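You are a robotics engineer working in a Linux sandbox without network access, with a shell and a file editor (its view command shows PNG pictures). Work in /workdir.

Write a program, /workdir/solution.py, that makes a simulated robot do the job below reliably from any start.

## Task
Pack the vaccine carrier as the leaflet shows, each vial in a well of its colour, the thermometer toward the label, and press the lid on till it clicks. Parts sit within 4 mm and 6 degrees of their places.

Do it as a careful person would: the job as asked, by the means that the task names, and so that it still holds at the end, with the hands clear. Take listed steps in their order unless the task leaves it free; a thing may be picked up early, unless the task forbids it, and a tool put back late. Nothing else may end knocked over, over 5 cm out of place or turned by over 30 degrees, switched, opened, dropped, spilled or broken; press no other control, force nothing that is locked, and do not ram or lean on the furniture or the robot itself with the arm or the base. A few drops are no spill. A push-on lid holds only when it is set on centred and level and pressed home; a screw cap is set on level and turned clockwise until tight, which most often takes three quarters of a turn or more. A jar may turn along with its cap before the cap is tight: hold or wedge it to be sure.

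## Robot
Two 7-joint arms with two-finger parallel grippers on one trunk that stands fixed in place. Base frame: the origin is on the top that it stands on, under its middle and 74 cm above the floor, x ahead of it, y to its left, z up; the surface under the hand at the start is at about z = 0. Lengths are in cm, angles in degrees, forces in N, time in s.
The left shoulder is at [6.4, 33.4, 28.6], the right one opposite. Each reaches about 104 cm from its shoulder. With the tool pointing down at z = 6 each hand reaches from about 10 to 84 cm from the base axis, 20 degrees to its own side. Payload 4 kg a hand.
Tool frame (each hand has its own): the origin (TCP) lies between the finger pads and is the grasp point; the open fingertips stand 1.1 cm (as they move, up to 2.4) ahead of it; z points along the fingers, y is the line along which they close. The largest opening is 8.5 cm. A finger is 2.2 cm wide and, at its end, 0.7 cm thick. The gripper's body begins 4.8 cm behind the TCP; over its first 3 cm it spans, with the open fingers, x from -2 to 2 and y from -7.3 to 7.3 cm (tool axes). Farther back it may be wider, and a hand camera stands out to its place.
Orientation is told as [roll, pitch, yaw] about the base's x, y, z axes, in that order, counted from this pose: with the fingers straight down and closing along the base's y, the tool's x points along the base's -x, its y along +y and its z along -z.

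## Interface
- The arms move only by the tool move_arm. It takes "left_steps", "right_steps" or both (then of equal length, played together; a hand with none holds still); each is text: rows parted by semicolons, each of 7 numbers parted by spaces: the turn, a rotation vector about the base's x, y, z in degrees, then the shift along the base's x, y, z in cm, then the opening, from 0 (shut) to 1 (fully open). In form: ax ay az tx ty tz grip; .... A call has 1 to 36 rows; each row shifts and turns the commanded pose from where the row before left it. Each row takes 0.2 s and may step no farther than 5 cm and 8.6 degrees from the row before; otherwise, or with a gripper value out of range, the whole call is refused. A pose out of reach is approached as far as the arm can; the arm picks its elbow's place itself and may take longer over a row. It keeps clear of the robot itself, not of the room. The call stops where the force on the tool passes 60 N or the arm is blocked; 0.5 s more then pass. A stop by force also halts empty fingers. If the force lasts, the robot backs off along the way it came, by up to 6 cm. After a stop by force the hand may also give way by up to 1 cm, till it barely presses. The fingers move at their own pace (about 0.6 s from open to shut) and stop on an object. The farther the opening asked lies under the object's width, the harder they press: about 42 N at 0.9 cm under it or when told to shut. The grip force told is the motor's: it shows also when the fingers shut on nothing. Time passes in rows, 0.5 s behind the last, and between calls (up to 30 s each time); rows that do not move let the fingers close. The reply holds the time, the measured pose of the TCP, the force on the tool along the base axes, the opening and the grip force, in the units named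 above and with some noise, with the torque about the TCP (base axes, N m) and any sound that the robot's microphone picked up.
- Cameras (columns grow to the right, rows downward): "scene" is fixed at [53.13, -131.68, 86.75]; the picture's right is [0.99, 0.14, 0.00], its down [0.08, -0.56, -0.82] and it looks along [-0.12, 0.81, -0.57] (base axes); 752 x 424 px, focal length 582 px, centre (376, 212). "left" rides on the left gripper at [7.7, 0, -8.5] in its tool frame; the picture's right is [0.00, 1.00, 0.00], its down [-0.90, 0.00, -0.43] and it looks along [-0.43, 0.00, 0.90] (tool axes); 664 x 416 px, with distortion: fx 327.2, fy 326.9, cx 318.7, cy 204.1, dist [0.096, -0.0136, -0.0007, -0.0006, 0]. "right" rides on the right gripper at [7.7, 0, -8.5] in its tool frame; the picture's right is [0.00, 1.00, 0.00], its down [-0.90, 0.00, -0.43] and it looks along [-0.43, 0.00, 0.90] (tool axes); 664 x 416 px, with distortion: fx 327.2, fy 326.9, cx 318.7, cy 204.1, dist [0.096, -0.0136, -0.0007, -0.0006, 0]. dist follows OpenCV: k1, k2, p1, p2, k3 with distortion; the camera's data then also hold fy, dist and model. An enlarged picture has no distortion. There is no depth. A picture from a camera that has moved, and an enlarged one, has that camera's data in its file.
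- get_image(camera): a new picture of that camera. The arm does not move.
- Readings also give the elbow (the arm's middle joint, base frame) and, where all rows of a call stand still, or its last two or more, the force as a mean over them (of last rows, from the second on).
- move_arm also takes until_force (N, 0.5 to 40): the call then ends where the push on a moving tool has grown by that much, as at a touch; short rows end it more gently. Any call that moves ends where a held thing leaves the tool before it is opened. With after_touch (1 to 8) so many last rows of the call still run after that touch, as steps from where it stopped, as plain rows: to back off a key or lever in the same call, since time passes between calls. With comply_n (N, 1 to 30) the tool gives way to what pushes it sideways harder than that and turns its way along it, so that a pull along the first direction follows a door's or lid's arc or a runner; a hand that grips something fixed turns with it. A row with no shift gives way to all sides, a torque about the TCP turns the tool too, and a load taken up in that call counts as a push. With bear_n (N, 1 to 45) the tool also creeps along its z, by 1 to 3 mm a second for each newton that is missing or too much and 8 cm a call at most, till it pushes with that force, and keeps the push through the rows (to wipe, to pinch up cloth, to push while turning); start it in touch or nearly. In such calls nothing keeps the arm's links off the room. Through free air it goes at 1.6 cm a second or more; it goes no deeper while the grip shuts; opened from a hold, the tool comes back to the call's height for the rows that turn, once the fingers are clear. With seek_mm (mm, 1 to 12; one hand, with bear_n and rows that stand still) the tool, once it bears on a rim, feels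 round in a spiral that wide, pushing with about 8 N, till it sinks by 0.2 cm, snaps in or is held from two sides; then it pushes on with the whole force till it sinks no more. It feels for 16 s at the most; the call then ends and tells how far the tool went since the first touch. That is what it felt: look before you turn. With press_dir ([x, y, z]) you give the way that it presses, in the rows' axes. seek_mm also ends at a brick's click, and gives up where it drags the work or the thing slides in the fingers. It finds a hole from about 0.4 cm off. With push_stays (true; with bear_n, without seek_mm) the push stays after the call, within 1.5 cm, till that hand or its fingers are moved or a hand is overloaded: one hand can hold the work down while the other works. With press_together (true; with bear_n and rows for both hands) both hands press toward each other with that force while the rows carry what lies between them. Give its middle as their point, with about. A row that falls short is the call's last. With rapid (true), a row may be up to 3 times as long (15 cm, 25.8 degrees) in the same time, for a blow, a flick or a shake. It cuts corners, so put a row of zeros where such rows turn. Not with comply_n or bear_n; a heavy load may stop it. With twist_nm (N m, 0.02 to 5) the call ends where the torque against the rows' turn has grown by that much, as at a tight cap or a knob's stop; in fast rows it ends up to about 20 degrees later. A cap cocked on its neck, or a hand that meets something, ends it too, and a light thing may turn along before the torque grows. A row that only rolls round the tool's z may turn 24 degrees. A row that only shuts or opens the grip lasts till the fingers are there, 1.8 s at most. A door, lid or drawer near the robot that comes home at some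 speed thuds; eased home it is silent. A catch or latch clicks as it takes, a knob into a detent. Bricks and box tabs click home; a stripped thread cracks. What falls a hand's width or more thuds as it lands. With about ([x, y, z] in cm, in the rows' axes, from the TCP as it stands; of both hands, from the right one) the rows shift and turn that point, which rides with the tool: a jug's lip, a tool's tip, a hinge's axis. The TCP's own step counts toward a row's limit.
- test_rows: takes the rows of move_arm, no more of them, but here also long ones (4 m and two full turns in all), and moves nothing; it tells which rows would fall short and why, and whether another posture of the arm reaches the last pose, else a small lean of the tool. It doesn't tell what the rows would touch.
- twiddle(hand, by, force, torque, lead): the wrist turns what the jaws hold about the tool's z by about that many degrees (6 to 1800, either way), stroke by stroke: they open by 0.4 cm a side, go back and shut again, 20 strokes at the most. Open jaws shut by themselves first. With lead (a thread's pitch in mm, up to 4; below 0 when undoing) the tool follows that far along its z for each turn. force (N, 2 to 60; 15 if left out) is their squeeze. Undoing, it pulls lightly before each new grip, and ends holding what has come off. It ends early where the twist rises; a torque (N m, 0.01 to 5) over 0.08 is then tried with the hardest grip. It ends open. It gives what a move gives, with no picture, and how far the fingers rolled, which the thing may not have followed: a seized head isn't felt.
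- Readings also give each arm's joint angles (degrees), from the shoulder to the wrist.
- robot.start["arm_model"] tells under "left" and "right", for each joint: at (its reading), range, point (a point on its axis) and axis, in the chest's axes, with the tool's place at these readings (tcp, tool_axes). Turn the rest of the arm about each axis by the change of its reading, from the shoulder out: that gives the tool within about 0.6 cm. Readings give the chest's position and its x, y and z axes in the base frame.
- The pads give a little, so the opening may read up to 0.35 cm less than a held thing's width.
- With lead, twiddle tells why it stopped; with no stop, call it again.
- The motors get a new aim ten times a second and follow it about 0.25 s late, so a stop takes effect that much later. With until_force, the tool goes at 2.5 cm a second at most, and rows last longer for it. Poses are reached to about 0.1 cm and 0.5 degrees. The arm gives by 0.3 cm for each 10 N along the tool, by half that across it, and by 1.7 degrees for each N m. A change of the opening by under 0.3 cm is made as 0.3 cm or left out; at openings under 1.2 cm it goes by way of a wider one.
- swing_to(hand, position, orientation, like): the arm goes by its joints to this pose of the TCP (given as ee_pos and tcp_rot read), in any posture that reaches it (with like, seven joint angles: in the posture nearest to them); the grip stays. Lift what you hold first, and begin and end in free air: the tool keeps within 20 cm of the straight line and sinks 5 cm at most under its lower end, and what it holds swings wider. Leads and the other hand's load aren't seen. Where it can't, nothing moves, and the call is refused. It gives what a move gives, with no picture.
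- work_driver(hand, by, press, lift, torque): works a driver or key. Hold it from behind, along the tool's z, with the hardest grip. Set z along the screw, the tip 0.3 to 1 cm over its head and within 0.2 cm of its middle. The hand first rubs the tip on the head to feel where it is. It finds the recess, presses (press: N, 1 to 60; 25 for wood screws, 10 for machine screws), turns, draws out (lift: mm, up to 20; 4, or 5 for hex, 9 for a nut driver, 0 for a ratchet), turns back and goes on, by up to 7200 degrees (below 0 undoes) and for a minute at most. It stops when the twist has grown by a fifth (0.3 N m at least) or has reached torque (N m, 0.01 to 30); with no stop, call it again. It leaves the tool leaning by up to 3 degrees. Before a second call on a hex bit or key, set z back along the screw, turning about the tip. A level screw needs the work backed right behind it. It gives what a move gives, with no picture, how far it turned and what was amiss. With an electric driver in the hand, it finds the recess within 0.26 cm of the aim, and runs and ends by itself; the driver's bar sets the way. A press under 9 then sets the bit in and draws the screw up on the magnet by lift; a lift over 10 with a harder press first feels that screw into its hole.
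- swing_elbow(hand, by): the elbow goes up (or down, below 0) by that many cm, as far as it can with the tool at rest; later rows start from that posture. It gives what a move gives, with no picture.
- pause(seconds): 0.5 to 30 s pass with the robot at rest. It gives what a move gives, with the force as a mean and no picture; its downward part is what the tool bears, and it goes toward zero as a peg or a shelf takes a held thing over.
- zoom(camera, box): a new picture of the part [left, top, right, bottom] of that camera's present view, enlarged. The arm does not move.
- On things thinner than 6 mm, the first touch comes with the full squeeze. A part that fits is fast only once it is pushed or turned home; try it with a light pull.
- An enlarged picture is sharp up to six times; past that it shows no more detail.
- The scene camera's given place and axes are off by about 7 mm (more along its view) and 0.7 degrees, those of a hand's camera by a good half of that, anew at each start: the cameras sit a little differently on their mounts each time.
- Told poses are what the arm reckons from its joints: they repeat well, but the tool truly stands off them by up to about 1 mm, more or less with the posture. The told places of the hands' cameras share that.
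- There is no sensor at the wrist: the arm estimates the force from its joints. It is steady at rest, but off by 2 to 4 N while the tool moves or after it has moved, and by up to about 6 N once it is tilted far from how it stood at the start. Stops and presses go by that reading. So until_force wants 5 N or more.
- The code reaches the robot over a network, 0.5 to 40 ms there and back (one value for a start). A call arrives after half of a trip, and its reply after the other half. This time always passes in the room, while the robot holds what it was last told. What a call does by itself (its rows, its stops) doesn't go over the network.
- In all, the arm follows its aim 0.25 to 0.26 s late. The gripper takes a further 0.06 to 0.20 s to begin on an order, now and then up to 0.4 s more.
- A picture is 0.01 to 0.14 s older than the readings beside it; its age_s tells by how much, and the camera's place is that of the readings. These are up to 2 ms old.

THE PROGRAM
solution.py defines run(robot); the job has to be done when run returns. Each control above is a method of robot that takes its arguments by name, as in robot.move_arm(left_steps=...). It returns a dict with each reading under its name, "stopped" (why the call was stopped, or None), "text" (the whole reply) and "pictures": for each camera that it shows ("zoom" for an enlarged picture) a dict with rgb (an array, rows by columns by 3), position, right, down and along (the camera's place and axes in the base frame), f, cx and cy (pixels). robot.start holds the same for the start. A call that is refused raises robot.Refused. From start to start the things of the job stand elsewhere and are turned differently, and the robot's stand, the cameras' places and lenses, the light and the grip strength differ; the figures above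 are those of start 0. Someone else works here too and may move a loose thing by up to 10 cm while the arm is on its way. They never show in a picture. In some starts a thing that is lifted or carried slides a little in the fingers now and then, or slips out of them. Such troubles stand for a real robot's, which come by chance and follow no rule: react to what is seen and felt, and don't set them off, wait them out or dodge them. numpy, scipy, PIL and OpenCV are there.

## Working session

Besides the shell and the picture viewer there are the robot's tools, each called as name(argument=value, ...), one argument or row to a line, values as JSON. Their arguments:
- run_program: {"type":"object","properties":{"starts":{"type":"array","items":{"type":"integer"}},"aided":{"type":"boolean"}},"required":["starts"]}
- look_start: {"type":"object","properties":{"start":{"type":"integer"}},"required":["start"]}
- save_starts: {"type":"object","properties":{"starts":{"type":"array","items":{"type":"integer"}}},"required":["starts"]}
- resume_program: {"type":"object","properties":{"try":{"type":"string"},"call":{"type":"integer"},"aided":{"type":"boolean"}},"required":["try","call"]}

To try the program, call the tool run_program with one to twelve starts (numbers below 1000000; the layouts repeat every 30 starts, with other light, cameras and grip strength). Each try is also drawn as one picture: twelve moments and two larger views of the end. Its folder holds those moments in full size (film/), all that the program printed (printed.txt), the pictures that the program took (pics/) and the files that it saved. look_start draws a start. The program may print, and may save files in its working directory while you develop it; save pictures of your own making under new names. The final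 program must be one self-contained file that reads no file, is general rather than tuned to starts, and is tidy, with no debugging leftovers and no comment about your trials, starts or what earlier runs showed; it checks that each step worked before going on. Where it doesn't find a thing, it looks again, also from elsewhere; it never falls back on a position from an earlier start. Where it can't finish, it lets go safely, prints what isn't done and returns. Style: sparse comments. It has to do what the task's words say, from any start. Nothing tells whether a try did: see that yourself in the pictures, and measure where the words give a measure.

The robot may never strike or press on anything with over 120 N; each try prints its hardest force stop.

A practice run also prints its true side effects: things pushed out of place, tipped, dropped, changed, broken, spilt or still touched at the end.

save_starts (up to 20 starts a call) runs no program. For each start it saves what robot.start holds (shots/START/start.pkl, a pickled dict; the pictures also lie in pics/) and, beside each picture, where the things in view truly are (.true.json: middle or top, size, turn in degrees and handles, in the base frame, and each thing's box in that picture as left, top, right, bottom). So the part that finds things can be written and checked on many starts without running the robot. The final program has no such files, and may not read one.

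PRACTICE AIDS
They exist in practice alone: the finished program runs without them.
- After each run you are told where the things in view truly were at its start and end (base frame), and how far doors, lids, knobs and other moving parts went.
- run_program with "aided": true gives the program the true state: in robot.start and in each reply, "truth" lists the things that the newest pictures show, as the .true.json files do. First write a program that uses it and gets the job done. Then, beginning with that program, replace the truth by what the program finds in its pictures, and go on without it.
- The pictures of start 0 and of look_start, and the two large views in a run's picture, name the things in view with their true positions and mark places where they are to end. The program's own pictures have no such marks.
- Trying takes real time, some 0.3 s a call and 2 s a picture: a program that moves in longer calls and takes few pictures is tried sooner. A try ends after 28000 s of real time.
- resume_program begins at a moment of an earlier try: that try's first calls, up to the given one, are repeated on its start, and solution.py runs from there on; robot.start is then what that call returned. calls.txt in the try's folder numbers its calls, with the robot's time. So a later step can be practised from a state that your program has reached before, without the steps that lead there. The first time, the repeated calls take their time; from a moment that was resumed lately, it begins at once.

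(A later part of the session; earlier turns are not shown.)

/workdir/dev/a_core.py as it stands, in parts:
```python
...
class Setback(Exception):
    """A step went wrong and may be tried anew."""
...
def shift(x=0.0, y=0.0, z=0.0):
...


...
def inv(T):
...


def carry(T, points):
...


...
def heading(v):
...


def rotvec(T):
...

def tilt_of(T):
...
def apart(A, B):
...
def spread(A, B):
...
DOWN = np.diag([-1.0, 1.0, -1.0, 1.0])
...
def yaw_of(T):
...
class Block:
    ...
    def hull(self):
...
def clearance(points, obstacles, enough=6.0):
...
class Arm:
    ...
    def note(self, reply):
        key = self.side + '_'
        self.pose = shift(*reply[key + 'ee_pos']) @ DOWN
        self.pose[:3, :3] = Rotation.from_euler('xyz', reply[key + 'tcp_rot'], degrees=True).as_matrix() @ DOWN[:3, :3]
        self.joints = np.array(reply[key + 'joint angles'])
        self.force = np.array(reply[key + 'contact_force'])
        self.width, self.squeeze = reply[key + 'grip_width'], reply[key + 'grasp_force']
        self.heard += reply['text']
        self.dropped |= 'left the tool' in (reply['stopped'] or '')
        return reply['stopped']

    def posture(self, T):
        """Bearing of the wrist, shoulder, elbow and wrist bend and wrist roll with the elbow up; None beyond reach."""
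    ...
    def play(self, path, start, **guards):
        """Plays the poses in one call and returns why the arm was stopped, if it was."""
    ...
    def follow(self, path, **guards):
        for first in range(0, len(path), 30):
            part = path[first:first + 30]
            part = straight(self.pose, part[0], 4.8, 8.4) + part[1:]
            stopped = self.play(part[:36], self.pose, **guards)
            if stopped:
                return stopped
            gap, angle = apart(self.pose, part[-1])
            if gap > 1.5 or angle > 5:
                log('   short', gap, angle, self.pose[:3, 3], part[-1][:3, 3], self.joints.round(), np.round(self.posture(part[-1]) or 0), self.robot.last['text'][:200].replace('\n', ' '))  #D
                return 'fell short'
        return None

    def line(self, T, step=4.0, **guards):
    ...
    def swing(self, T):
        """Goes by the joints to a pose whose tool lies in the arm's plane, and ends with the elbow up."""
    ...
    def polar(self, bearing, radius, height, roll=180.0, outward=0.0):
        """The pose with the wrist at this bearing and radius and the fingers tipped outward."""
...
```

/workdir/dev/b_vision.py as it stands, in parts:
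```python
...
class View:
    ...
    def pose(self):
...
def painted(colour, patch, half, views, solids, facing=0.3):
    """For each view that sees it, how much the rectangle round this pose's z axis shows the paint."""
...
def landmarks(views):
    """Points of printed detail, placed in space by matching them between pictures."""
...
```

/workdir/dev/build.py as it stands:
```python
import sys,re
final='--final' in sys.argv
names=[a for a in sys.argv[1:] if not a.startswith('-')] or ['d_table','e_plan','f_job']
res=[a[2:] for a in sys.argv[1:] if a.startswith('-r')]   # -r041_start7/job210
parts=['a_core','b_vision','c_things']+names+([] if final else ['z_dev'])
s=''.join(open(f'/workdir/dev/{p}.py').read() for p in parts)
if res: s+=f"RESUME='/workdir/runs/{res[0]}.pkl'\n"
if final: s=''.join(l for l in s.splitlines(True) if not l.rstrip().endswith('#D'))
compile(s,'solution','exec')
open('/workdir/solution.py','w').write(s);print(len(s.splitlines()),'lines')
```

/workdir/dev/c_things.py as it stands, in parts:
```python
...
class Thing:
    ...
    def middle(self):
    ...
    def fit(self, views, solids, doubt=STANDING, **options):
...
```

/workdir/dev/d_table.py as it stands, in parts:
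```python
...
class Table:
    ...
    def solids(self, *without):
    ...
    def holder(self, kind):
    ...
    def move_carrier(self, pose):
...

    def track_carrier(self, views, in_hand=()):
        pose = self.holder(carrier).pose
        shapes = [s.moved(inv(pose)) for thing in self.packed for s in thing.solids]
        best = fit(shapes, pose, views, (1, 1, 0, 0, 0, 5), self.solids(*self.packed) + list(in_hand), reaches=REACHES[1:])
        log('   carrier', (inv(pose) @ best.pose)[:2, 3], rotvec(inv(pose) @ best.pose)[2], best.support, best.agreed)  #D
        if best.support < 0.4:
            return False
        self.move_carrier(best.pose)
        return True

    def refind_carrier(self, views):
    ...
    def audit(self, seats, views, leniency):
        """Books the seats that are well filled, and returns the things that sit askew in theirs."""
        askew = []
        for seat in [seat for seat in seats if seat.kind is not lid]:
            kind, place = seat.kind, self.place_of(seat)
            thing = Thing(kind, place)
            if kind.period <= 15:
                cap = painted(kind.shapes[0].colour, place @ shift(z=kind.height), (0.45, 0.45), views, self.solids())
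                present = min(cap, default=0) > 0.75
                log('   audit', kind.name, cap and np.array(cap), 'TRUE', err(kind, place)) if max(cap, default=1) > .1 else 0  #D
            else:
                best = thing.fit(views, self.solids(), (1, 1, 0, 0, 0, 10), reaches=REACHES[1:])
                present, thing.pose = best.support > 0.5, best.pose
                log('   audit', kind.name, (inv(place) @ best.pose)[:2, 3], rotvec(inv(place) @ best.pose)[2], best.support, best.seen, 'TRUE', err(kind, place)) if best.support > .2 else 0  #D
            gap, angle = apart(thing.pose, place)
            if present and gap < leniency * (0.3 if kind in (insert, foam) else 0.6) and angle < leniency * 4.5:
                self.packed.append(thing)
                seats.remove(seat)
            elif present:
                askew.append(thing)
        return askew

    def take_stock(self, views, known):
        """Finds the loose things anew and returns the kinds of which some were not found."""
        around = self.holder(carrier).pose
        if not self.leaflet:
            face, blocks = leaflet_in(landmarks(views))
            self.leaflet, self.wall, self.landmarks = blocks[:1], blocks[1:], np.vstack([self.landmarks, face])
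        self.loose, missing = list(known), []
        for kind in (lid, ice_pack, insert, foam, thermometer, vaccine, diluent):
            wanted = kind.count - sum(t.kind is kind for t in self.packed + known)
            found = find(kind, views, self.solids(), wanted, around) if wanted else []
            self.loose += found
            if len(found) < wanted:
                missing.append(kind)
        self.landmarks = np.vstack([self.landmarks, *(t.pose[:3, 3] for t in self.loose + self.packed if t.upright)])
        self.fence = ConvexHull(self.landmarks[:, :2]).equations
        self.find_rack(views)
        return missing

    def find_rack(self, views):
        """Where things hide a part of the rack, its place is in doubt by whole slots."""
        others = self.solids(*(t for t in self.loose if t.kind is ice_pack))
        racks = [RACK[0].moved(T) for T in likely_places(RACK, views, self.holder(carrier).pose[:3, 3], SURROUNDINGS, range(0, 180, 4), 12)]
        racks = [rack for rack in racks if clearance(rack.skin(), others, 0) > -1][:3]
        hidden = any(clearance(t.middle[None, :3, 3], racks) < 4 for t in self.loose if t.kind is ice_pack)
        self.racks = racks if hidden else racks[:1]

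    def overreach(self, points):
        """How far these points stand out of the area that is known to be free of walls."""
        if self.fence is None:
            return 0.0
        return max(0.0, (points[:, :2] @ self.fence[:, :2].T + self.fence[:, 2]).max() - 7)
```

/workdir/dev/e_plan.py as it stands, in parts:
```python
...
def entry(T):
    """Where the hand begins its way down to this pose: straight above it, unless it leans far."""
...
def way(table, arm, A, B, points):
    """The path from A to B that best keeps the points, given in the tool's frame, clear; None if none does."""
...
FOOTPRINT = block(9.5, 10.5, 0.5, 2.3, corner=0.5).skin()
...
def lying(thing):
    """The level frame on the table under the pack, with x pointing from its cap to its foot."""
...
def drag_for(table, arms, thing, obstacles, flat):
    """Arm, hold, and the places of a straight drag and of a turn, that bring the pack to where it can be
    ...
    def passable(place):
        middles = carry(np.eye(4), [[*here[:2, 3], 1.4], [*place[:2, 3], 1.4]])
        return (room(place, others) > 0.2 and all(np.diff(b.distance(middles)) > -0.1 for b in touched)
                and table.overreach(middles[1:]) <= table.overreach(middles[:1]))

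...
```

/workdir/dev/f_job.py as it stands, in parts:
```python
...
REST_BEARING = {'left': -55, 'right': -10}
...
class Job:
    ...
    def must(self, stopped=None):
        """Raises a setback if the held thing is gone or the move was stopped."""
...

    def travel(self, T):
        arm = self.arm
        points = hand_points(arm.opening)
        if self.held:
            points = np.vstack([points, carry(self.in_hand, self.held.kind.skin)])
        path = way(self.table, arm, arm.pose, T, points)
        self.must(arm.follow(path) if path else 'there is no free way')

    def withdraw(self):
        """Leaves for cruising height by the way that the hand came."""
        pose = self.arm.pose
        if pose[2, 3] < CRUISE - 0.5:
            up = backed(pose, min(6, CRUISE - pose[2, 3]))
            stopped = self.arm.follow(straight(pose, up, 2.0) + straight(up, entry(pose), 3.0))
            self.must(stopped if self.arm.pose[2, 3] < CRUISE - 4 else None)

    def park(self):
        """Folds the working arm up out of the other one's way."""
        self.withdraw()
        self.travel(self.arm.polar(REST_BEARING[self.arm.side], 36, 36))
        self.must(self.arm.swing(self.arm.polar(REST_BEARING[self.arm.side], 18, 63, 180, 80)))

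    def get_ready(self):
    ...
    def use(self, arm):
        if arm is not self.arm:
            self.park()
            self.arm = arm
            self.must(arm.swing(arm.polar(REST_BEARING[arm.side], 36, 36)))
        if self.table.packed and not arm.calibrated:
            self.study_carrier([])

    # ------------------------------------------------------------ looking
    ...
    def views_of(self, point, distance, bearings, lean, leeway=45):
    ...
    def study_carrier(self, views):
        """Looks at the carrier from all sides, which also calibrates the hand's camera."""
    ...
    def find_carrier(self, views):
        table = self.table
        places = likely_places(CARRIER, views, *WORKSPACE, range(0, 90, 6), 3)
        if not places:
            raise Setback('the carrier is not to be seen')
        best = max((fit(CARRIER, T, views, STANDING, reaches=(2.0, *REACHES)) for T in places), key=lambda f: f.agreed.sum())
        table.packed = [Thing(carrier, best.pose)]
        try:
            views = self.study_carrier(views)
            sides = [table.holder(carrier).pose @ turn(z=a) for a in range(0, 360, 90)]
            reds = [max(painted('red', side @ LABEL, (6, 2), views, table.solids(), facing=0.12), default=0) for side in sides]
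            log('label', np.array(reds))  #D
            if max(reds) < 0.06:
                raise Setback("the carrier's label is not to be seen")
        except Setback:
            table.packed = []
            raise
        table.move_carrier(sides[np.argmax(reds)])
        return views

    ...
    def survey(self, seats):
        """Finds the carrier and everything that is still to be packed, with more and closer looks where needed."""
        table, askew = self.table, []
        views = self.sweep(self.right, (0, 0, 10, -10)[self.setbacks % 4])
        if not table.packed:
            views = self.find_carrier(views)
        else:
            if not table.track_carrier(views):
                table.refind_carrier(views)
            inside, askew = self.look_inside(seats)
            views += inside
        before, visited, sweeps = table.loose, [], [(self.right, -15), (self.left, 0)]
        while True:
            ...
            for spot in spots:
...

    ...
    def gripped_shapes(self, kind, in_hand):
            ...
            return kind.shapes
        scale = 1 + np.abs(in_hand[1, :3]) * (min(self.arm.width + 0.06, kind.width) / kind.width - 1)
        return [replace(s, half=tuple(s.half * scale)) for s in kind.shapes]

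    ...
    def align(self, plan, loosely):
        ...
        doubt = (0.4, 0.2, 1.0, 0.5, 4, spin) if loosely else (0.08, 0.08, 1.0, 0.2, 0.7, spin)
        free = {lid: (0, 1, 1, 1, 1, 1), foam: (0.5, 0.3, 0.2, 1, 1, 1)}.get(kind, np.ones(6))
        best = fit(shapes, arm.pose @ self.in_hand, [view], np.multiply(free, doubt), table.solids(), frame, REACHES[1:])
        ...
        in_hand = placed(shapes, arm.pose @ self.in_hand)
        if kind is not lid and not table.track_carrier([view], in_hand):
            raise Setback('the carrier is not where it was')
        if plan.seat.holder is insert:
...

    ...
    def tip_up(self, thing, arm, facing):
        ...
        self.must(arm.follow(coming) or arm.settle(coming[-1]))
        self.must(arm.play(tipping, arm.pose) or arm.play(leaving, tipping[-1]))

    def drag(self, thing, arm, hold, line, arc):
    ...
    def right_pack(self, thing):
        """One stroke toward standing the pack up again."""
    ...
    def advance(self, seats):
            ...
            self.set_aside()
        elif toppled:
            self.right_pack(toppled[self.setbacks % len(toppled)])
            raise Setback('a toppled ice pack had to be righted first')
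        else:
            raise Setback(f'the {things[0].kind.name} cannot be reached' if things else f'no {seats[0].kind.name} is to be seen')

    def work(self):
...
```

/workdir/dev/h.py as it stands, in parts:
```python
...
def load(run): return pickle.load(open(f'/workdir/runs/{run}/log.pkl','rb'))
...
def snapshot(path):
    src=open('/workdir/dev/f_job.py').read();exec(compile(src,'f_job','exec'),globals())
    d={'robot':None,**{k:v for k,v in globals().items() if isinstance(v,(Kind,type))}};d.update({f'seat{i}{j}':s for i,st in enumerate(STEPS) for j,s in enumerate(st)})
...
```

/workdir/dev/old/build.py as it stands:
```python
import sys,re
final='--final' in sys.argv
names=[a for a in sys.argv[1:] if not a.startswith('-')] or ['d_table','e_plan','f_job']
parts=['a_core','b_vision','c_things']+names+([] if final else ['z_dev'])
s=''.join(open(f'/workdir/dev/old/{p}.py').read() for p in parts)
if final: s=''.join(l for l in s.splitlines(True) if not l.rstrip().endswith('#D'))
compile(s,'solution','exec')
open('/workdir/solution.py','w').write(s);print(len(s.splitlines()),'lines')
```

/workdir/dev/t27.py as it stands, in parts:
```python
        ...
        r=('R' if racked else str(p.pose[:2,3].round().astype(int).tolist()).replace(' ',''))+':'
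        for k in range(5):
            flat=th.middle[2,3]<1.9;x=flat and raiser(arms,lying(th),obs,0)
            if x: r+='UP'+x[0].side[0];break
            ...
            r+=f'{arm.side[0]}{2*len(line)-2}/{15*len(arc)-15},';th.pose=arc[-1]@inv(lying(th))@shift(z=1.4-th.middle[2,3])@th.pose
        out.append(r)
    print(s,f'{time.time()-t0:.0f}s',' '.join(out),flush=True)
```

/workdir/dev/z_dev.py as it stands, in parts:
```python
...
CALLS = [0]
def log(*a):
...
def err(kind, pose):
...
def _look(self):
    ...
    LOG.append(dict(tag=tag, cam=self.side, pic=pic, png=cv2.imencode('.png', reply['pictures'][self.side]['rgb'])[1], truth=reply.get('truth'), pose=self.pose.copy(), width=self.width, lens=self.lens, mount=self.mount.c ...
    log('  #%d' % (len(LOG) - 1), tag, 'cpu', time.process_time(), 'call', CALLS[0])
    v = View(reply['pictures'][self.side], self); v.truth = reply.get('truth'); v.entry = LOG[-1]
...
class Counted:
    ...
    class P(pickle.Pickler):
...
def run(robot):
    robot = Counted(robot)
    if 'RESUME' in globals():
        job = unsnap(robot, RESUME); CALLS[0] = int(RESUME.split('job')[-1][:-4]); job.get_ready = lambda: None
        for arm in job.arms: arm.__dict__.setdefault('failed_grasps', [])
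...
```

```bash
cd /workdir/dev; python3 - <<'EOF'
def sub(f,a,b,n=1):
    s=open(f).read();assert s.count(a)==n,(f,a,s.count(a));open(f,'w').write(s.replace(a,b))
f='f_job.py'
sub(f,"self.arm.width + 0.06","self.arm.width + 0.02")
sub(f,"foam: (0.5, 0.3, 0.2, 1, 1, 1)","foam: (0.6, 0.3, 1, 0.2, 0.6, 1)")
sub(f,"""        path = way(self.table, arm, arm.pose, T, points)
        self.must(arm.follow(path) if path else 'there is no free way')
""","""        path = way(self.table, arm, arm.pose, T, points)
        return arm.follow(path) if path else 'there is no free way'

    def travel(self, T):
        stopped = self.fly(T)
        if stopped == 'fell short':
            self.unwind()
            stopped = self.fly(T)
        self.must(stopped)

    def unwind(self):
        \"\"\"Near the shoulder the elbow drifts aside, which costs reach; this brings it up again, out in the open.\"\"\"
        home = self.arm.polar(REST_BEARING[self.arm.side], 38, 36)
        stopped = self.fly(home)
        self.must(None if stopped == 'fell short' else stopped)
        self.must(self.arm.swing(home))
""")
sub(f,"""    def travel(self, T):
        arm = self.arm
""","""    def fly(self, T):
        arm = self.arm
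""")
sub(f,"""        self.withdraw()
        self.travel(self.arm.polar(REST_BEARING[self.arm.side], 36, 36))
        self.must(self.arm.swing(self.arm.polar(REST_BEARING[self.arm.side], 18, 63, 180, 80)))
""","""        self.withdraw()
        self.unwind()
        self.must(self.arm.swing(self.arm.polar(REST_BEARING[self.arm.side], 18, 63, 180, 80)))
""")
sub(f,"""            self.must(arm.swing(arm.polar(REST_BEARING[arm.side], 36, 36)))
        if self.table.packed and not arm.calibrated:
            self.study_carrier([])
""","""            self.must(arm.swing(arm.polar(REST_BEARING[arm.side], 38, 36)))
        if self.table.packed and not arm.calibrated:
            self.study_carrier([])
        if arm.joints[1] < 0 or abs(arm.joints[2]) > 25:
            self.unwind()
""")
sub(f,"""        table = self.table
        views = self.views_of(carry(table.holder(carrier).pose, [0, 0, 9]), 27, [yaw_of(self.arm.pose) + 180], 25, 180)
        if not views:
            raise Setback('the carrier cannot be looked into')
""","""        table, pose = self.table, self.table.holder(carrier).pose
        views = self.views_of(carry(pose, [0, 0, 9]), 27, [yaw_of(self.arm.pose) + 180], 25, 180)
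        if not views:
            raise Setback('the carrier cannot be looked into')
        if seats[0].kind is foam:
            # A pad that has tipped off its ribs shows only from the side.
            views += self.views_of(carry(pose, [0, 0, 11]), 32, heading(pose[:3, 0]) + np.arange(45, 360, 90), -8)
""")
sub(f,"""        if kind is not lid and not table.track_carrier([view], in_hand):
""","""        if kind is not lid and table.track_carrier([view], in_hand) < 0.2:
""")
sub(f,"            if not table.track_carrier(views):\n","            if table.track_carrier(views) < 0.35:\n")
sub(f,"""        elif toppled:
            self.right_pack(toppled[self.setbacks % len(toppled)])
            raise Setback('a toppled ice pack had to be righted first')
""","""        elif toppled:
            # Without a setback, the last survey dates from when the rack was still hidden by packs.
            if self.setbacks:
                self.right_pack(toppled[self.setbacks % len(toppled)])
            raise Setback('an ice pack lay on its side')
""")
f='d_table.py'
sub(f,"""        if best.support < 0.4:
            return False
        self.move_carrier(best.pose)
        return True
""","""        if best.support > 0.35:
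            self.move_carrier(best.pose)
        return best.support
""")
sub(f,"""    def track_carrier(self, views, in_hand=()):
""","""    def track_carrier(self, views, in_hand=()):
        \"\"\"Follows small shifts of the carrier and returns how well the views bear its pose out.\"\"\"
""")
s=open(f).read();a=s.index("            if kind.period <= 15:\n                cap");b=s.index("            gap, angle = apart(thing.pose, place)")
s=s[:a]+"""            if seat.holder is insert:
                top = painted(kind.shapes[0].colour, place @ shift(z=kind.height), (0.4, 0.3), views, self.solids())
                present = min(top, default=0) > 0.7
                log('   audit', kind.name, top and np.array(top), 'TRUE', err(kind, place)) if max(top, default=1) > .1 else 0  #D
            else:
                best = thing.fit(views, self.solids(), (1, 1, 0.3, 8, 8, 10) if kind is foam else (1, 1, 0, 0, 0, 10))
                present, thing.pose = best.support > 0.42, best.pose
                log('   audit', kind.name, (inv(place) @ best.pose)[:3, 3], rotvec(inv(place) @ best.pose), best.support, best.agreed, 'TRUE', err(kind, place)) if best.support > .2 else 0  #D
"""+s[b:]
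s=s.replace("""            gap, angle = apart(thing.pose, place)
            if present and gap < leniency * (0.3 if kind in (insert, foam) else 0.6) and angle < leniency * 4.5:""","""            gap, angle = spread(thing.pose, place), apart(thing.pose, place)[1]
            if present and gap < leniency * (0.3 if kind in (insert, foam) else 0.6) and angle < leniency * 4.0:""")
open(f,'w').write(s)
f='a_core.py'
sub(f,"""        self.heard += reply['text']
""","""        self.heard += reply['text']
        self.elbows = getattr(self, 'elbows', []) + [reply[key + 'elbow']]  #D
""")
sub(f,", self.robot.last['text'][:200].replace('\\n', ' '))  #D",")  #D")
sub('z_dev.py',"'call', CALLS[0])","'call', CALLS[0], self.joints[:3].round())")
EOF
python3 build.py -r042_start15/job171
```

```text
1727 lines
```

resume_program(
  try="042_start15",
  call=171,
  aided=true,
)

```text
start 15: the program ran to its end; ended at 1543 s after 406 calls; force stops 0; side effects: none; picture: runs/043_start15/film.png
truly, at the start (base frame, cm): ice pack middle [49.6, -18.8, 5.2], turned 48.0 degrees; ice pack middle [54.1, -22.8, 5.2], turned 48.0 degrees; ice pack middle [58.6, -26.7, 5.2], turned 48.0 degrees; ice pack middle [67.5, -39.9, 1.4], turned 50.0 degrees; vial insert middle [11.5, -5.2, 3.6], turned -56.0 degrees; vaccine vial middle [20.5, 13.4, 2.5], turned -41.0 degrees; vaccine vial middle [27.7, 22.0, 2.5], turned 2.0 degrees; diluent vial middle [7.4, 18.6, 2.5], turned -57.0 degrees; diluent vial middle [28.6, 29.1, 2.5], turned -7.0 degrees; thermometer middle [18.2, 7.8, 3.4], turned 47.0 degrees; foam pad middle [32.2, -37.7, 1.7], turned 174.0 degrees; carrier lid middle [44.2, 13.0, 4.6], turned 52.0 degrees; leaflet middle [72.0, -11.4, 13.3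], turned -54.0 degrees; ice pack rack middle [56.3, -24.7, 1.3], turned -42.0 degrees; vaccine carrier middle [31.5, -11.0, 4.9], turned -45.0 degrees
truly, at the end (base frame, cm): ice pack middle [36.3, -6.0, 6.8], turned 135.0 degrees; ice pack middle [36.3, -15.8, 6.8], turned -135.0 degrees; ice pack middle [26.7, -6.1, 6.8], turned -135.0 degrees; ice pack middle [69.2, -39.0, 1.4], turned 49.0 degrees; vial insert middle [11.5, -5.2, 3.6], turned -56.0 degrees; vaccine vial middle [20.5, 13.4, 2.5], turned -41.0 degrees; vaccine vial middle [27.7, 22.0, 2.5], turned 2.0 degrees; diluent vial middle [7.4, 18.6, 2.5], turned -57.0 degrees; diluent vial middle [28.6, 29.1, 2.5], turned -7.0 degrees; thermometer middle [18.2, 7.8, 3.4], turned 47.0 degrees; foam pad middle [32.2, -37.7, 1.7], turned 174.0 degrees; carrier lid middle [44.2, 13.0, 4.6], turned 52.0 degrees
Setback: an ice pack lay on its side.
Setback: an ice pack lay on its side.
Setback: the toppled ice pack is boxed in.
Setback: the toppled ice pack is boxed in.
Setback: the toppled ice pack is boxed in.
Setback: the toppled ice pack is boxed in.
Setback: the toppled ice pack is boxed in.
Setback: the toppled ice pack is boxed in.
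Setback: the toppled ice pack is boxed in.
Setback: the toppled ice pack is boxed in.
Setback: the toppled ice pack is boxed in.
Setback: the toppled ice pack is boxed in.
Setback: the toppled ice pack is boxed in.
Giving up. Not packed: ice pack, vial insert, vaccine vial, vaccine vial, diluent vial, diluent vial, thermometer, foam pad, lid
```

```bash
cd /workdir/dev; grep 'right pack\|dragged\|snapshot\|short' ../runs/043_start15/log.txt | head -9 | cut -c1-150; cat > t32.py <<'EOF'
from h import *
import glob,sys
def plot(j,th,fn='m1.png'):
    tb=j.table;im=np.full((700,700,3),255,np.uint8);P=lambda p:np.stack([350-(p[...,1]+20)*6,600-p[...,0]*6],-1).astype(np.int32)
    for bs,c in((tb.wall,(200,200,200)),(tb.solids(),(0,0,0)),(tb.racks,(0,0,255)),(th.solids,(255,0,0))):
        for b in bs:
            h=b.hull();cv2.polylines(im,[cv2.convexHull(P(h))],True,c,1)
    cv2.polylines(im,[cv2.convexHull(P(tb.landmarks))],True,(0,160,0),1)
    L=lying(th);cv2.arrowedLine(im,P(L[:3,3]),P(carry(L,[8,0,0])),(255,0,0),2);cv2.imwrite(fn,im)
if __name__=='__main__':
  fs=sorted(glob.glob(f'/workdir/runs/{sys.argv[1]}/job*.pkl'),key=lambda f:int(f.split('job')[-1][:-4]))
  for f in fs[1:4]:
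    j=snapshot(f[14:-4]);tb=j.table;th=[t for t in tb.loose if not t.upright][0];obs=tb.solids(th)+tb.racks+tb.wall
    print(f[-10:],th.middle[:3,3].round(1),[(r.pose[:2,3].round(1),round(heading(r.pose[:3,0]))) for r in tb.racks],[round(clearance(carry(lying(th),FOOTPRINT),o,9),1) for o in(tb.racks,tb.leaflet,tb.wall)],tb.overreach(th.middle[None,:3,3]))
    try: a,G,line,arc=drag_for(tb,j.arms,th,obs,True);print(len(line),line[-1][:2,3],len(arc),heading(line[-1][:3,0]),heading(arc[-1][:3,0]),tilt_of(G@DOWN))
    except Setback as e: print(e)
  plot(j,th)
EOF
python3 t32.py 043_start15
```

```text
-- snapshot 196
-- snapshot 228
== right pack [67.53, -39.84, 1.49] 90.19 DRAG
   dragged [69.32, -38.94, 4.56] [69.26, -38.84, 4.58] [-2.0, 0.1, 8.2]
-- snapshot 262
== right pack [69.22, -39.03, 1.51] 90.6 DRAG
-- snapshot 292
== right pack [69.2, -39.03, 1.53] 90.5 DRAG
-- snapshot 325
job228.pkl [ 67.5 -39.8   1.5] [(array([ 56.2, -25. ]), 140)] [np.float64(1.1), np.float64(4.1), 9] 6.229012886481861
2 [ 69.263228   -38.84158223] 1 139.83830469301915 139.83830469301915 0.0
job262.pkl [ 69.2 -39.    1.5] [(array([ 56.2, -25. ]), 140), (array([ 57.8, -23. ]), 140), (array([ 60.6, -29. ]), 140)] [np.float64(-1.0), np.float64(2.3), 9] 5.99309767662718
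the toppled ice pack is boxed in
job292.pkl [ 69.2 -39.    1.5] [(array([ 56.2, -25. ]), 140), (array([ 60.6, -29. ]), 140), (array([ 54.6, -26.6]), 136)] [np.float64(-1.0), np.float64(2.3), 9] 5.989426853984071
the toppled ice pack is boxed in
```

View /workdir/dev/m1.png

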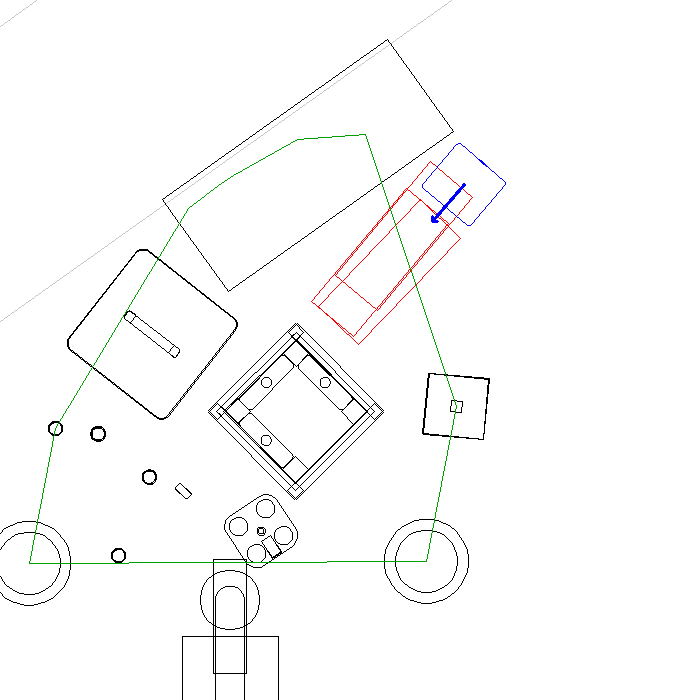

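```bash
cd /workdir/dev; cat > ed.py <<'EOF'
def sub(f,a,b,n=1):
    s=open(f).read();assert s.count(a)==n,(f,a,s.count(a));open(f,'w').write(s.replace(a,b))
EOF
python3 - <<'EOF'
from ed import sub
f='d_table.py'
sub(f,"""        others = self.solids(*(t for t in self.loose if t.kind is ice_pack))
""","""        raised = [t for t in self.loose if t.kind is ice_pack and t.middle[2, 3] > 2]
        others = self.solids(*raised)
""")
sub(f,"< 4 for t in self.loose if t.kind is ice_pack)","< 4 for t in raised)")
sub(f,"""        self.landmarks = np.vstack([self.landmarks, *(t.pose[:3, 3] for t in self.loose + self.packed if t.upright)])
        self.fence = ConvexHull(self.landmarks[:, :2]).equations
        self.find_rack(views)
        return missing
""","""        self.fence_in(t for t in self.loose + self.packed if t.upright)
        self.find_rack(views)
        return missing

    def fence_in(self, things):
        self.landmarks = np.vstack([self.landmarks, *(t.middle[:3, 3] for t in things)])
        self.fence = ConvexHull(self.landmarks[:, :2]).equations
""")
sub(f,"""    def overreach(self, points):
        \"\"\"How far these points stand out of the area that is known to be free of walls.\"\"\"""","""    def overreach(self, points, margin=7.0):
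        \"\"\"How far these points stand out of the area that is known to be table, free of walls.\"\"\"""")
sub(f,".max() - 7)",".max() - margin)")
sub('e_plan.py',"table.overreach(middles[1:]) <= table.overreach(middles[:1]))","not table.overreach(middles, 5.0))")
sub('f_job.py',"""        table = self.table
        obstacles, flat""","""        table = self.table
        table.fence_in([thing])
        obstacles, flat""")
sub('t32.py',"obs=tb.solids(th)","tb.fence_in([th]);tb.racks=tb.racks[:1];obs=tb.solids(th)")
sub('t27.py',"        for k in range(5):\n","        keep=tb.landmarks;tb.fence_in([th])\n        for k in range(5):\n")
sub('t27.py',"        out.append(r)","        out.append(r);tb.landmarks=keep")
EOF
python3 t32.py 043_start15; python3 build.py -r043_start15/job228; tail -3 ../runs/043_start15/calls.txt; head -3 ../runs/043_start15/calls.txt
```

```text
job228.pkl [ 67.5 -39.8   1.5] [(array([ 56.2, -25. ]), 140)] [np.float64(1.1), np.float64(4.1), 9] 0.0
2 [ 69.53117719 -39.84158223] 6 139.83830469301915 -145.16169530698085 0.0
job262.pkl [ 69.2 -39.    1.5] [(array([ 56.2, -25. ]), 140)] [np.float64(1.9), np.float64(2.3), 9] 0.0
2 [ 68.7020577  -40.95809709] 6 139.5268854374726 -145.4731145625274 0.0
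job292.pkl [ 69.2 -39.    1.5] [(array([ 56.2, -25. ]), 140)] [np.float64(1.9), np.float64(2.3), 9] 0.0
2 [ 68.68547166 -40.9597898 ] 6 139.48028930364197 -145.51971069635803 0.0
1732 lines
575 1521.7 s move_arm
576 1521.8 s get_image
577 1542.6 s get_image
1 1.0 s move_arm
2 1.9 s move_arm
3 7.8 s swing_to
```

resume_program(
  try="043_start15",
  call=228,
  aided=true,
)

```text
start 15: the program ran to its end; ended at 1355 s after 409 calls; force stops 0; side effects: none; picture: runs/044_start15/film.png
truly, at the start (base frame, cm): ice pack middle [49.6, -18.8, 5.2], turned 48.0 degrees; ice pack middle [54.1, -22.8, 5.2], turned 48.0 degrees; ice pack middle [58.6, -26.7, 5.2], turned 48.0 degrees; ice pack middle [67.5, -39.9, 1.4], turned 50.0 degrees; vial insert middle [11.5, -5.2, 3.6], turned -56.0 degrees; vaccine vial middle [20.5, 13.4, 2.5], turned -41.0 degrees; vaccine vial middle [27.7, 22.0, 2.5], turned 2.0 degrees; diluent vial middle [7.4, 18.6, 2.5], turned -57.0 degrees; diluent vial middle [28.6, 29.1, 2.5], turned -7.0 degrees; thermometer middle [18.2, 7.8, 3.4], turned 47.0 degrees; foam pad middle [32.2, -37.7, 1.7], turned 174.0 degrees; carrier lid middle [44.2, 13.0, 4.6], turned 52.0 degrees; leaflet middle [72.0, -11.4, 13.3], turned -54.0 degrees; ice pack rack middle [56.3, -24.7, 1.3], turned -42.0 degrees; vaccine carrier middle [31.5, -11.0, 4.9], turned -45.0 degrees
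truly, at the end (base frame, cm): ice pack middle [26.6, -15.7, 6.8], turned -45.0 degrees; carrier lid middle [31.5, -11.0, 13.3], turned 135.0 degrees; vaccine carrier middle [31.5, -11.0, 4.9], turned -45.0 degrees; ice pack rack middle [56.3, -24.7, 1.3], turned -42.0 degrees
Setback: an ice pack lay on its side.
Setback: an ice pack lay on its side.
Setback: an ice pack lay on its side.
The carrier is packed and its lid has clicked shut.
```

```bash
cd /workdir/dev; grep 'right pack\|dragged\|short\|found ice\|== plan\|audit foam\|audit ther' ../runs/044_start15/log.txt | cut -c1-170; grep '^  #' ../runs/044_start15/log.txt | grep 'sight\|align' | sed 's/.*\[/[/' | tr -d '\n' | sed 's/\.0//g; s/ //g'; grep '^  #' ../runs/044_start15/log.txt | tail -1
```

```text
   found ice pack [67.46, -39.91, 1.55] 91.46 0.94 5
   found ice pack [67.52, -39.85, 1.51] 90.33 0.96 9
== right pack [67.52, -39.85, 1.51] 90.33 DRAG
   dragged [69.85, -39.84, 4.54] [69.52, -39.85, 4.58] [0.9, 0.8, 10.2]
   found ice pack [69.58, -40.22, 1.47] 92.32 0.97 4
   found ice pack [69.59, -40.2, 1.51] 90.57 0.98 7
== right pack [69.59, -40.2, 1.51] 90.57 DRAG
   dragged [69.86, -40.27, 4.58] [69.59, -40.2, 4.59] [1.4, 1.3, 9.9]
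   found ice pack [69.43, -40.49, 1.63] 90.46 0.95 4
   found ice pack [69.49, -40.45, 1.51] 90.23 0.97 6
== right pack [69.49, -40.45, 1.51] 90.23 UP
   short 9.48 113.16 [35.3, -10.13, 29.53] [28.15, -16.34, 30.0] [-22.0, -27.0, -64.0, 145.0, -45.0, -6.0, 103.0] [44.0, 0.0, 108.0, 77.0, 137.0]
   found ice pack [62.64, -42.48, 5.03] 0.0 0.89 5
   found ice pack [62.64, -42.48, 5.03] 0.0 0.89 5
== plan ice pack [62.64, -42.48, 0.26] right 5.15 0 lean 0 0.0 tilt 0.0 
== plan vial insert [11.47, -5.25, 0.2] right 5.86 0 lean 12 0.0 tilt 0.0 
== plan vaccine vial [27.71, 21.98, 0.05] right 4.82 0 lean 27 0.0 tilt 0.0 
== plan diluent vial [28.57, 29.03, 0.07] right 4.76 0 lean 27 0.0 tilt 0.0 
== plan diluent vial [7.42, 18.55, 0.06] right 4.77 0 lean 27 0.0 tilt 0.0 
== plan vaccine vial [20.47, 13.43, 0.11] right 3.81 0 lean -19 0.0 tilt 0.0 
== plan thermometer [18.15, 7.78, 0.13] right 5.43 0 lean 0 0.0 tilt 0.0 
   audit thermometer [1.0] TRUE e[-0.16,-0.02,0.0,-1.4]
== plan foam pad [32.26, -37.73, 0.15] right 4.98 0 lean 12 0.0 tilt 0.0 
   audit foam pad [0.12, -0.1, -0.03] [1.25, 1.04, -0.36] 0.8 [121.0, 33.0, 42.0, 27.0, 24.0] TRUE e[-0.06,0.05,0.0,1.0]
== plan lid [44.24, 12.96, 0.22] right 6.32 0 lean 0.0 0.0 tilt 0.0 
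[-4,47,6][-0,51,20][-9,58,-16][-19,42,-21][-20,45,-20][24,0,-16][65,9,-27][70,22,-23][40,10,-14][69,35,-21][73,45,-14][-34,40,-86][75,38,-10][77,48,-5][66,26,20][35,44,-67][39,54,-56][50,10,-8][56,44,-26][55,52,-25][22,22,-17][52,22,-30][56,32,-25][22,8,-21][4,0,0][6,22,2][3,20,-33][42,45,-20][41,49,-19][2,14,-47]  #104 align cpu 179.03 call 628 [2.0, 14.0, -47.0]
```

```bash
cd /workdir/dev; grep -B14 -A4 '   short' ../runs/044_start15/log.txt | cut -c1-170; python3 - <<'EOF'
from h import *
L=load('044_start15');j=snapshot('043_start15/job228');a=j.right
for i in range(38,50):
    e=L[i];print(i,e['tag'],e['pose'][:3,3].round(1),round(yaw_of(e['pose'])),round(tilt_of(e['pose']@DOWN)),np.round(a.posture(e['pose'])))
EOF
```

```text
   found thermometer [18.14, 7.8, 3.54] 0.0 0.75 7
   found vaccine vial [20.47, 13.43, 2.64] 0.0 0.86 6
   found vaccine vial [27.7, 21.97, 2.62] 0.0 0.87 4
   found diluent vial [28.59, 29.05, 2.59] 0.0 0.9 4
   found diluent vial [7.43, 18.55, 2.61] 0.0 0.79 4
stock [('lid', 44.3, 13.1, 4.8, 0), ('ice ', 69.5, -40.5, 1.5, 90), ('vial', 11.5, -5.2, 3.8, 0), ('foam', 32.3, -37.7, 1.8, 0), ('ther', 18.1, 7.8, 3.5, 0), ('vacc', 20.
-- snapshot 328
== right pack [69.49, -40.45, 1.51] 90.23 UP
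   way 1 3.56 [3.7]
  #44 sight cpu 128.24 call 332 [-9.0, 58.0, -16.0]
   sight 0.04 0.09 1.0 [102.0] e[-0.01,0.09,0.11,0.3]
SETBACK an ice pack lay on its side
  #45 work cpu 128.35 call 341 [-75.0, 43.0, -56.0]
   way 9 5.85 [11.5, 10.0, 13.4, 8.6, 11.7, 11.0, 12.0, 11.9, 8.6]
   short 9.48 113.16 [35.3, -10.13, 29.53] [28.15, -16.34, 30.0] [-22.0, -27.0, -64.0, 145.0, -45.0, -6.0, 103.0] [44.0, 0.0, 108.0, 77.0, 137.0]
  #46 views_from cpu 128.57 call 346 [4.0, -4.0, -19.0]
  #47 views_from cpu 128.63 call 348 [-14.0, -4.0, 1.0]
   way 1 1.61 [1.6]
  #48 views_from cpu 128.69 call 350 [-13.0, -4.0, 1.0]
38 views_from [ 61.  -42.8  23.2] 15 5 [-12.  33.  75.  68.  28.]
39 views_from [ 69.4 -49.3  23.1] 90 5 [-17.  55.  33.  94. 107.]
40 views_from [ 69.4 -31.7  23.2] -90 5 [  3.  49.  45.  87. 266.]
41 views_from [11.8 11.  24.2] -240 5 [81. 19. 96. 61. 41.]
42 views_from [16.1 18.7 24.4] -180 5 [ 76.  33.  73.  75. 105.]
43 views_from [-1.3 18.5 24.1] 0 5 [101.  32.  75.  74. 257.]
44 sight [ 70.7 -40.   24.1] -72 3 [ -6.  56.  29.  98. 294.]
45 work [ 56.9 -44.3  19.9] -72 57 [-37.  28. 129.  47.  65.]
46 views_from [ 36.7 -18.6  40.5] -155 10 [ 26.  -5.  94.  81. 179.]
47 views_from [ 39.8 -41.7  40.6] -195 12 [-16.  -4.  94.  79. 181.]
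48 views_from [ 50.2 -44.5  45.4] -195 34 [-15.  -5.  94.  57. 180.]
49 views_from [ 54.4 -24.2  47.9] -170 42 [ 10.  -5.  94.  48. 180.]
```

```bash
cd /workdir/dev; python3 - <<'EOF'
from ed import sub
sub('f_job.py',"""        self.must(arm.play(tipping, arm.pose) or arm.play(leaving, tipping[-1]))
""","""        self.must(arm.play(tipping, arm.pose) or arm.play(leaving, tipping[-1]) or arm.line(entry(coming[0])))
""")
sub('z_dev.py',"""    if 'RESUME' in globals():
""","""    if 'fresh' in globals().get('RESUME', ''):
        robot.start['arm_model'] = {s: {'point': [[0, 0, 0], [6.4, y, 0.05]]} for s, y in (('left', 33.4), ('right', -33.4))}
        robot.start.update(robot.pause(seconds=0.5)); robot.start['pictures'] = {s: robot.get_image(camera=s)['pictures'][s] for s in ('left', 'right')}
        Job.get_ready = lambda s: None; CALLS[0] += int(RESUME.split('fresh')[-1][:-4])
    elif 'RESUME' in globals():
""")
EOF
for s in 0 1 3 5 7 10; do echo $s $(tail -1 ../runs/039_start$s/calls.txt); grep STATE ../runs/039_start$s/log.txt | cut -c7-70 | tr '\n' ';'; echo; done; python3 build.py -rfresh$(tail -1 ../runs/039_start5/calls.txt | cut -d' ' -f1)
```

```text
0 184 290.1 s get_image
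ice pack [48.3, -23.3, 5.3] 51.0 10 [0.3, 10.2] 41;ice pack [47.5, -31.6, 5.4] 52.0 36 [-0.2, 10.9] 45;ice pack [58.0, -57.0, 4.8] -46.0 0 [0.0, 9.5] 49;ice pack [40.6, -39.3, 4.8] -55.0 0 [0.0, 9.5] 49;vaccine vial [12.3, 0.5, 1.2] 61.0 90 [-0.4, 2.8] 49;diluent vial [24.7, -5.8, 1.2] 6.0 90 [0.0, 2.4] 49;thermometer [3.3, 10.7, 0.6] 52.0 90 [0.0, 1.2] 49;
1 176 279.4 s get_image
ice pack [48.9, -25.4, 5.2] 52.0 0 [0.4, 9.9] 41;ice pack [53.8, -28.8, 5.2] 52.0 0 [0.4, 9.9] 41;ice pack [58.5, -32.3, 5.2] 53.0 0 [0.4, 9.9] 41;ice pack [69.7, -52.9, 1.4] 77.0 90 [0.0, 2.8] 41;vaccine vial [51.1, 1.0, 1.2] -45.0 90 [-0.4, 2.8] 44;diluent vial [23.5, 2.6, 1.2] -50.0 90 [-0.2, 2.7] 44;thermometer [13.0, -6.6, 0.8] 2.0 87 [0.0, 1.7] 44;
3 186 296.2 s get_image
ice pack [65.9, -40.1, 4.8] -149.0 0 [0.0, 9.5] 41;ice pack [43.2, -39.0, 1.4] -59.0 90 [0.0, 2.8] 41;ice pack [56.7, -26.5, 5.2] 53.0 0 [0.4, 9.9] 45;ice pack [65.7, -32.0, 3.2] 42.0 110 [-0.1, 6.5] 45;vaccine vial [11.7, 14.2, 1.2] 161.0 90 [0.0, 2.4] 49;diluent vial [17.7, 28.3, 1.2] 35.0 90 [-0.4, 2.8] 49;thermometer [20.8, 8.5, 0.6] 32.0 90 [0.0, 1.2] 49;
5 167 265.4 s get_image
ice pack [51.6, -19.3, 4.0] 47.0 90 [2.6, 5.4] 41;ice pack [47.7, 2.1, 4.8] 56.0 0 [0.0, 9.5] 45;ice pack [59.1, -24.4, 5.2] 49.0 0 [0.4, 9.9] 45;ice pack [61.5, -42.9, 4.8] -4.0 0 [0.0, 9.5] 45;diluent vial [36.6, 6.3, 1.2] -121.0 90 [-0.5, 2.9] 45;thermometer [20.7, -1.0, 2.8] 102.0 90 [2.2, 3.4] 45;
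7 178 290.8 s get_image
ice pack [44.6, -35.4, 1.4] -46.0 90 [0.0, 2.8] 41;ice pack [67.7, -44.3, 4.8] -62.0 0 [0.0, 9.5] 45;ice pack [54.8, -24.5, 4.0] 35.0 90 [2.6, 5.4] 45;ice pack [59.9, -49.3, 4.8] 153.0 0 [0.0, 9.5] 49;vaccine vial [27.2, 5.6, 1.2] 138.0 90 [-0.1, 2.5] 49;thermometer [18.9, 9.3, 3.4] -6.0 0 [0.0, 6.8] 49;
10 154 244.0 s get_image
ice pack [46.2, -26.9, 5.2] 43.0 0 [0.4, 9.9] 41;ice pack [51.1, -30.5, 5.2] 43.0 0 [0.4, 9.9] 41;ice pack [54.2, -35.9, 5.2] 43.0 0 [0.4, 9.9] 41;ice pack [60.6, -46.3, 4.8] 5.0 0 [0.0, 9.5] 41;vaccine vial [20.1, -0.2, 1.2] 91.0 90 [-0.3, 2.8] 41;diluent vial [57.4, -4.3, 1.3] -165.0 88 [-0.5, 3.0] 41;thermometer [13.7, 7.3, 3.4] 35.0 0 [0.0, 6.8] 41;
1736 lines
```

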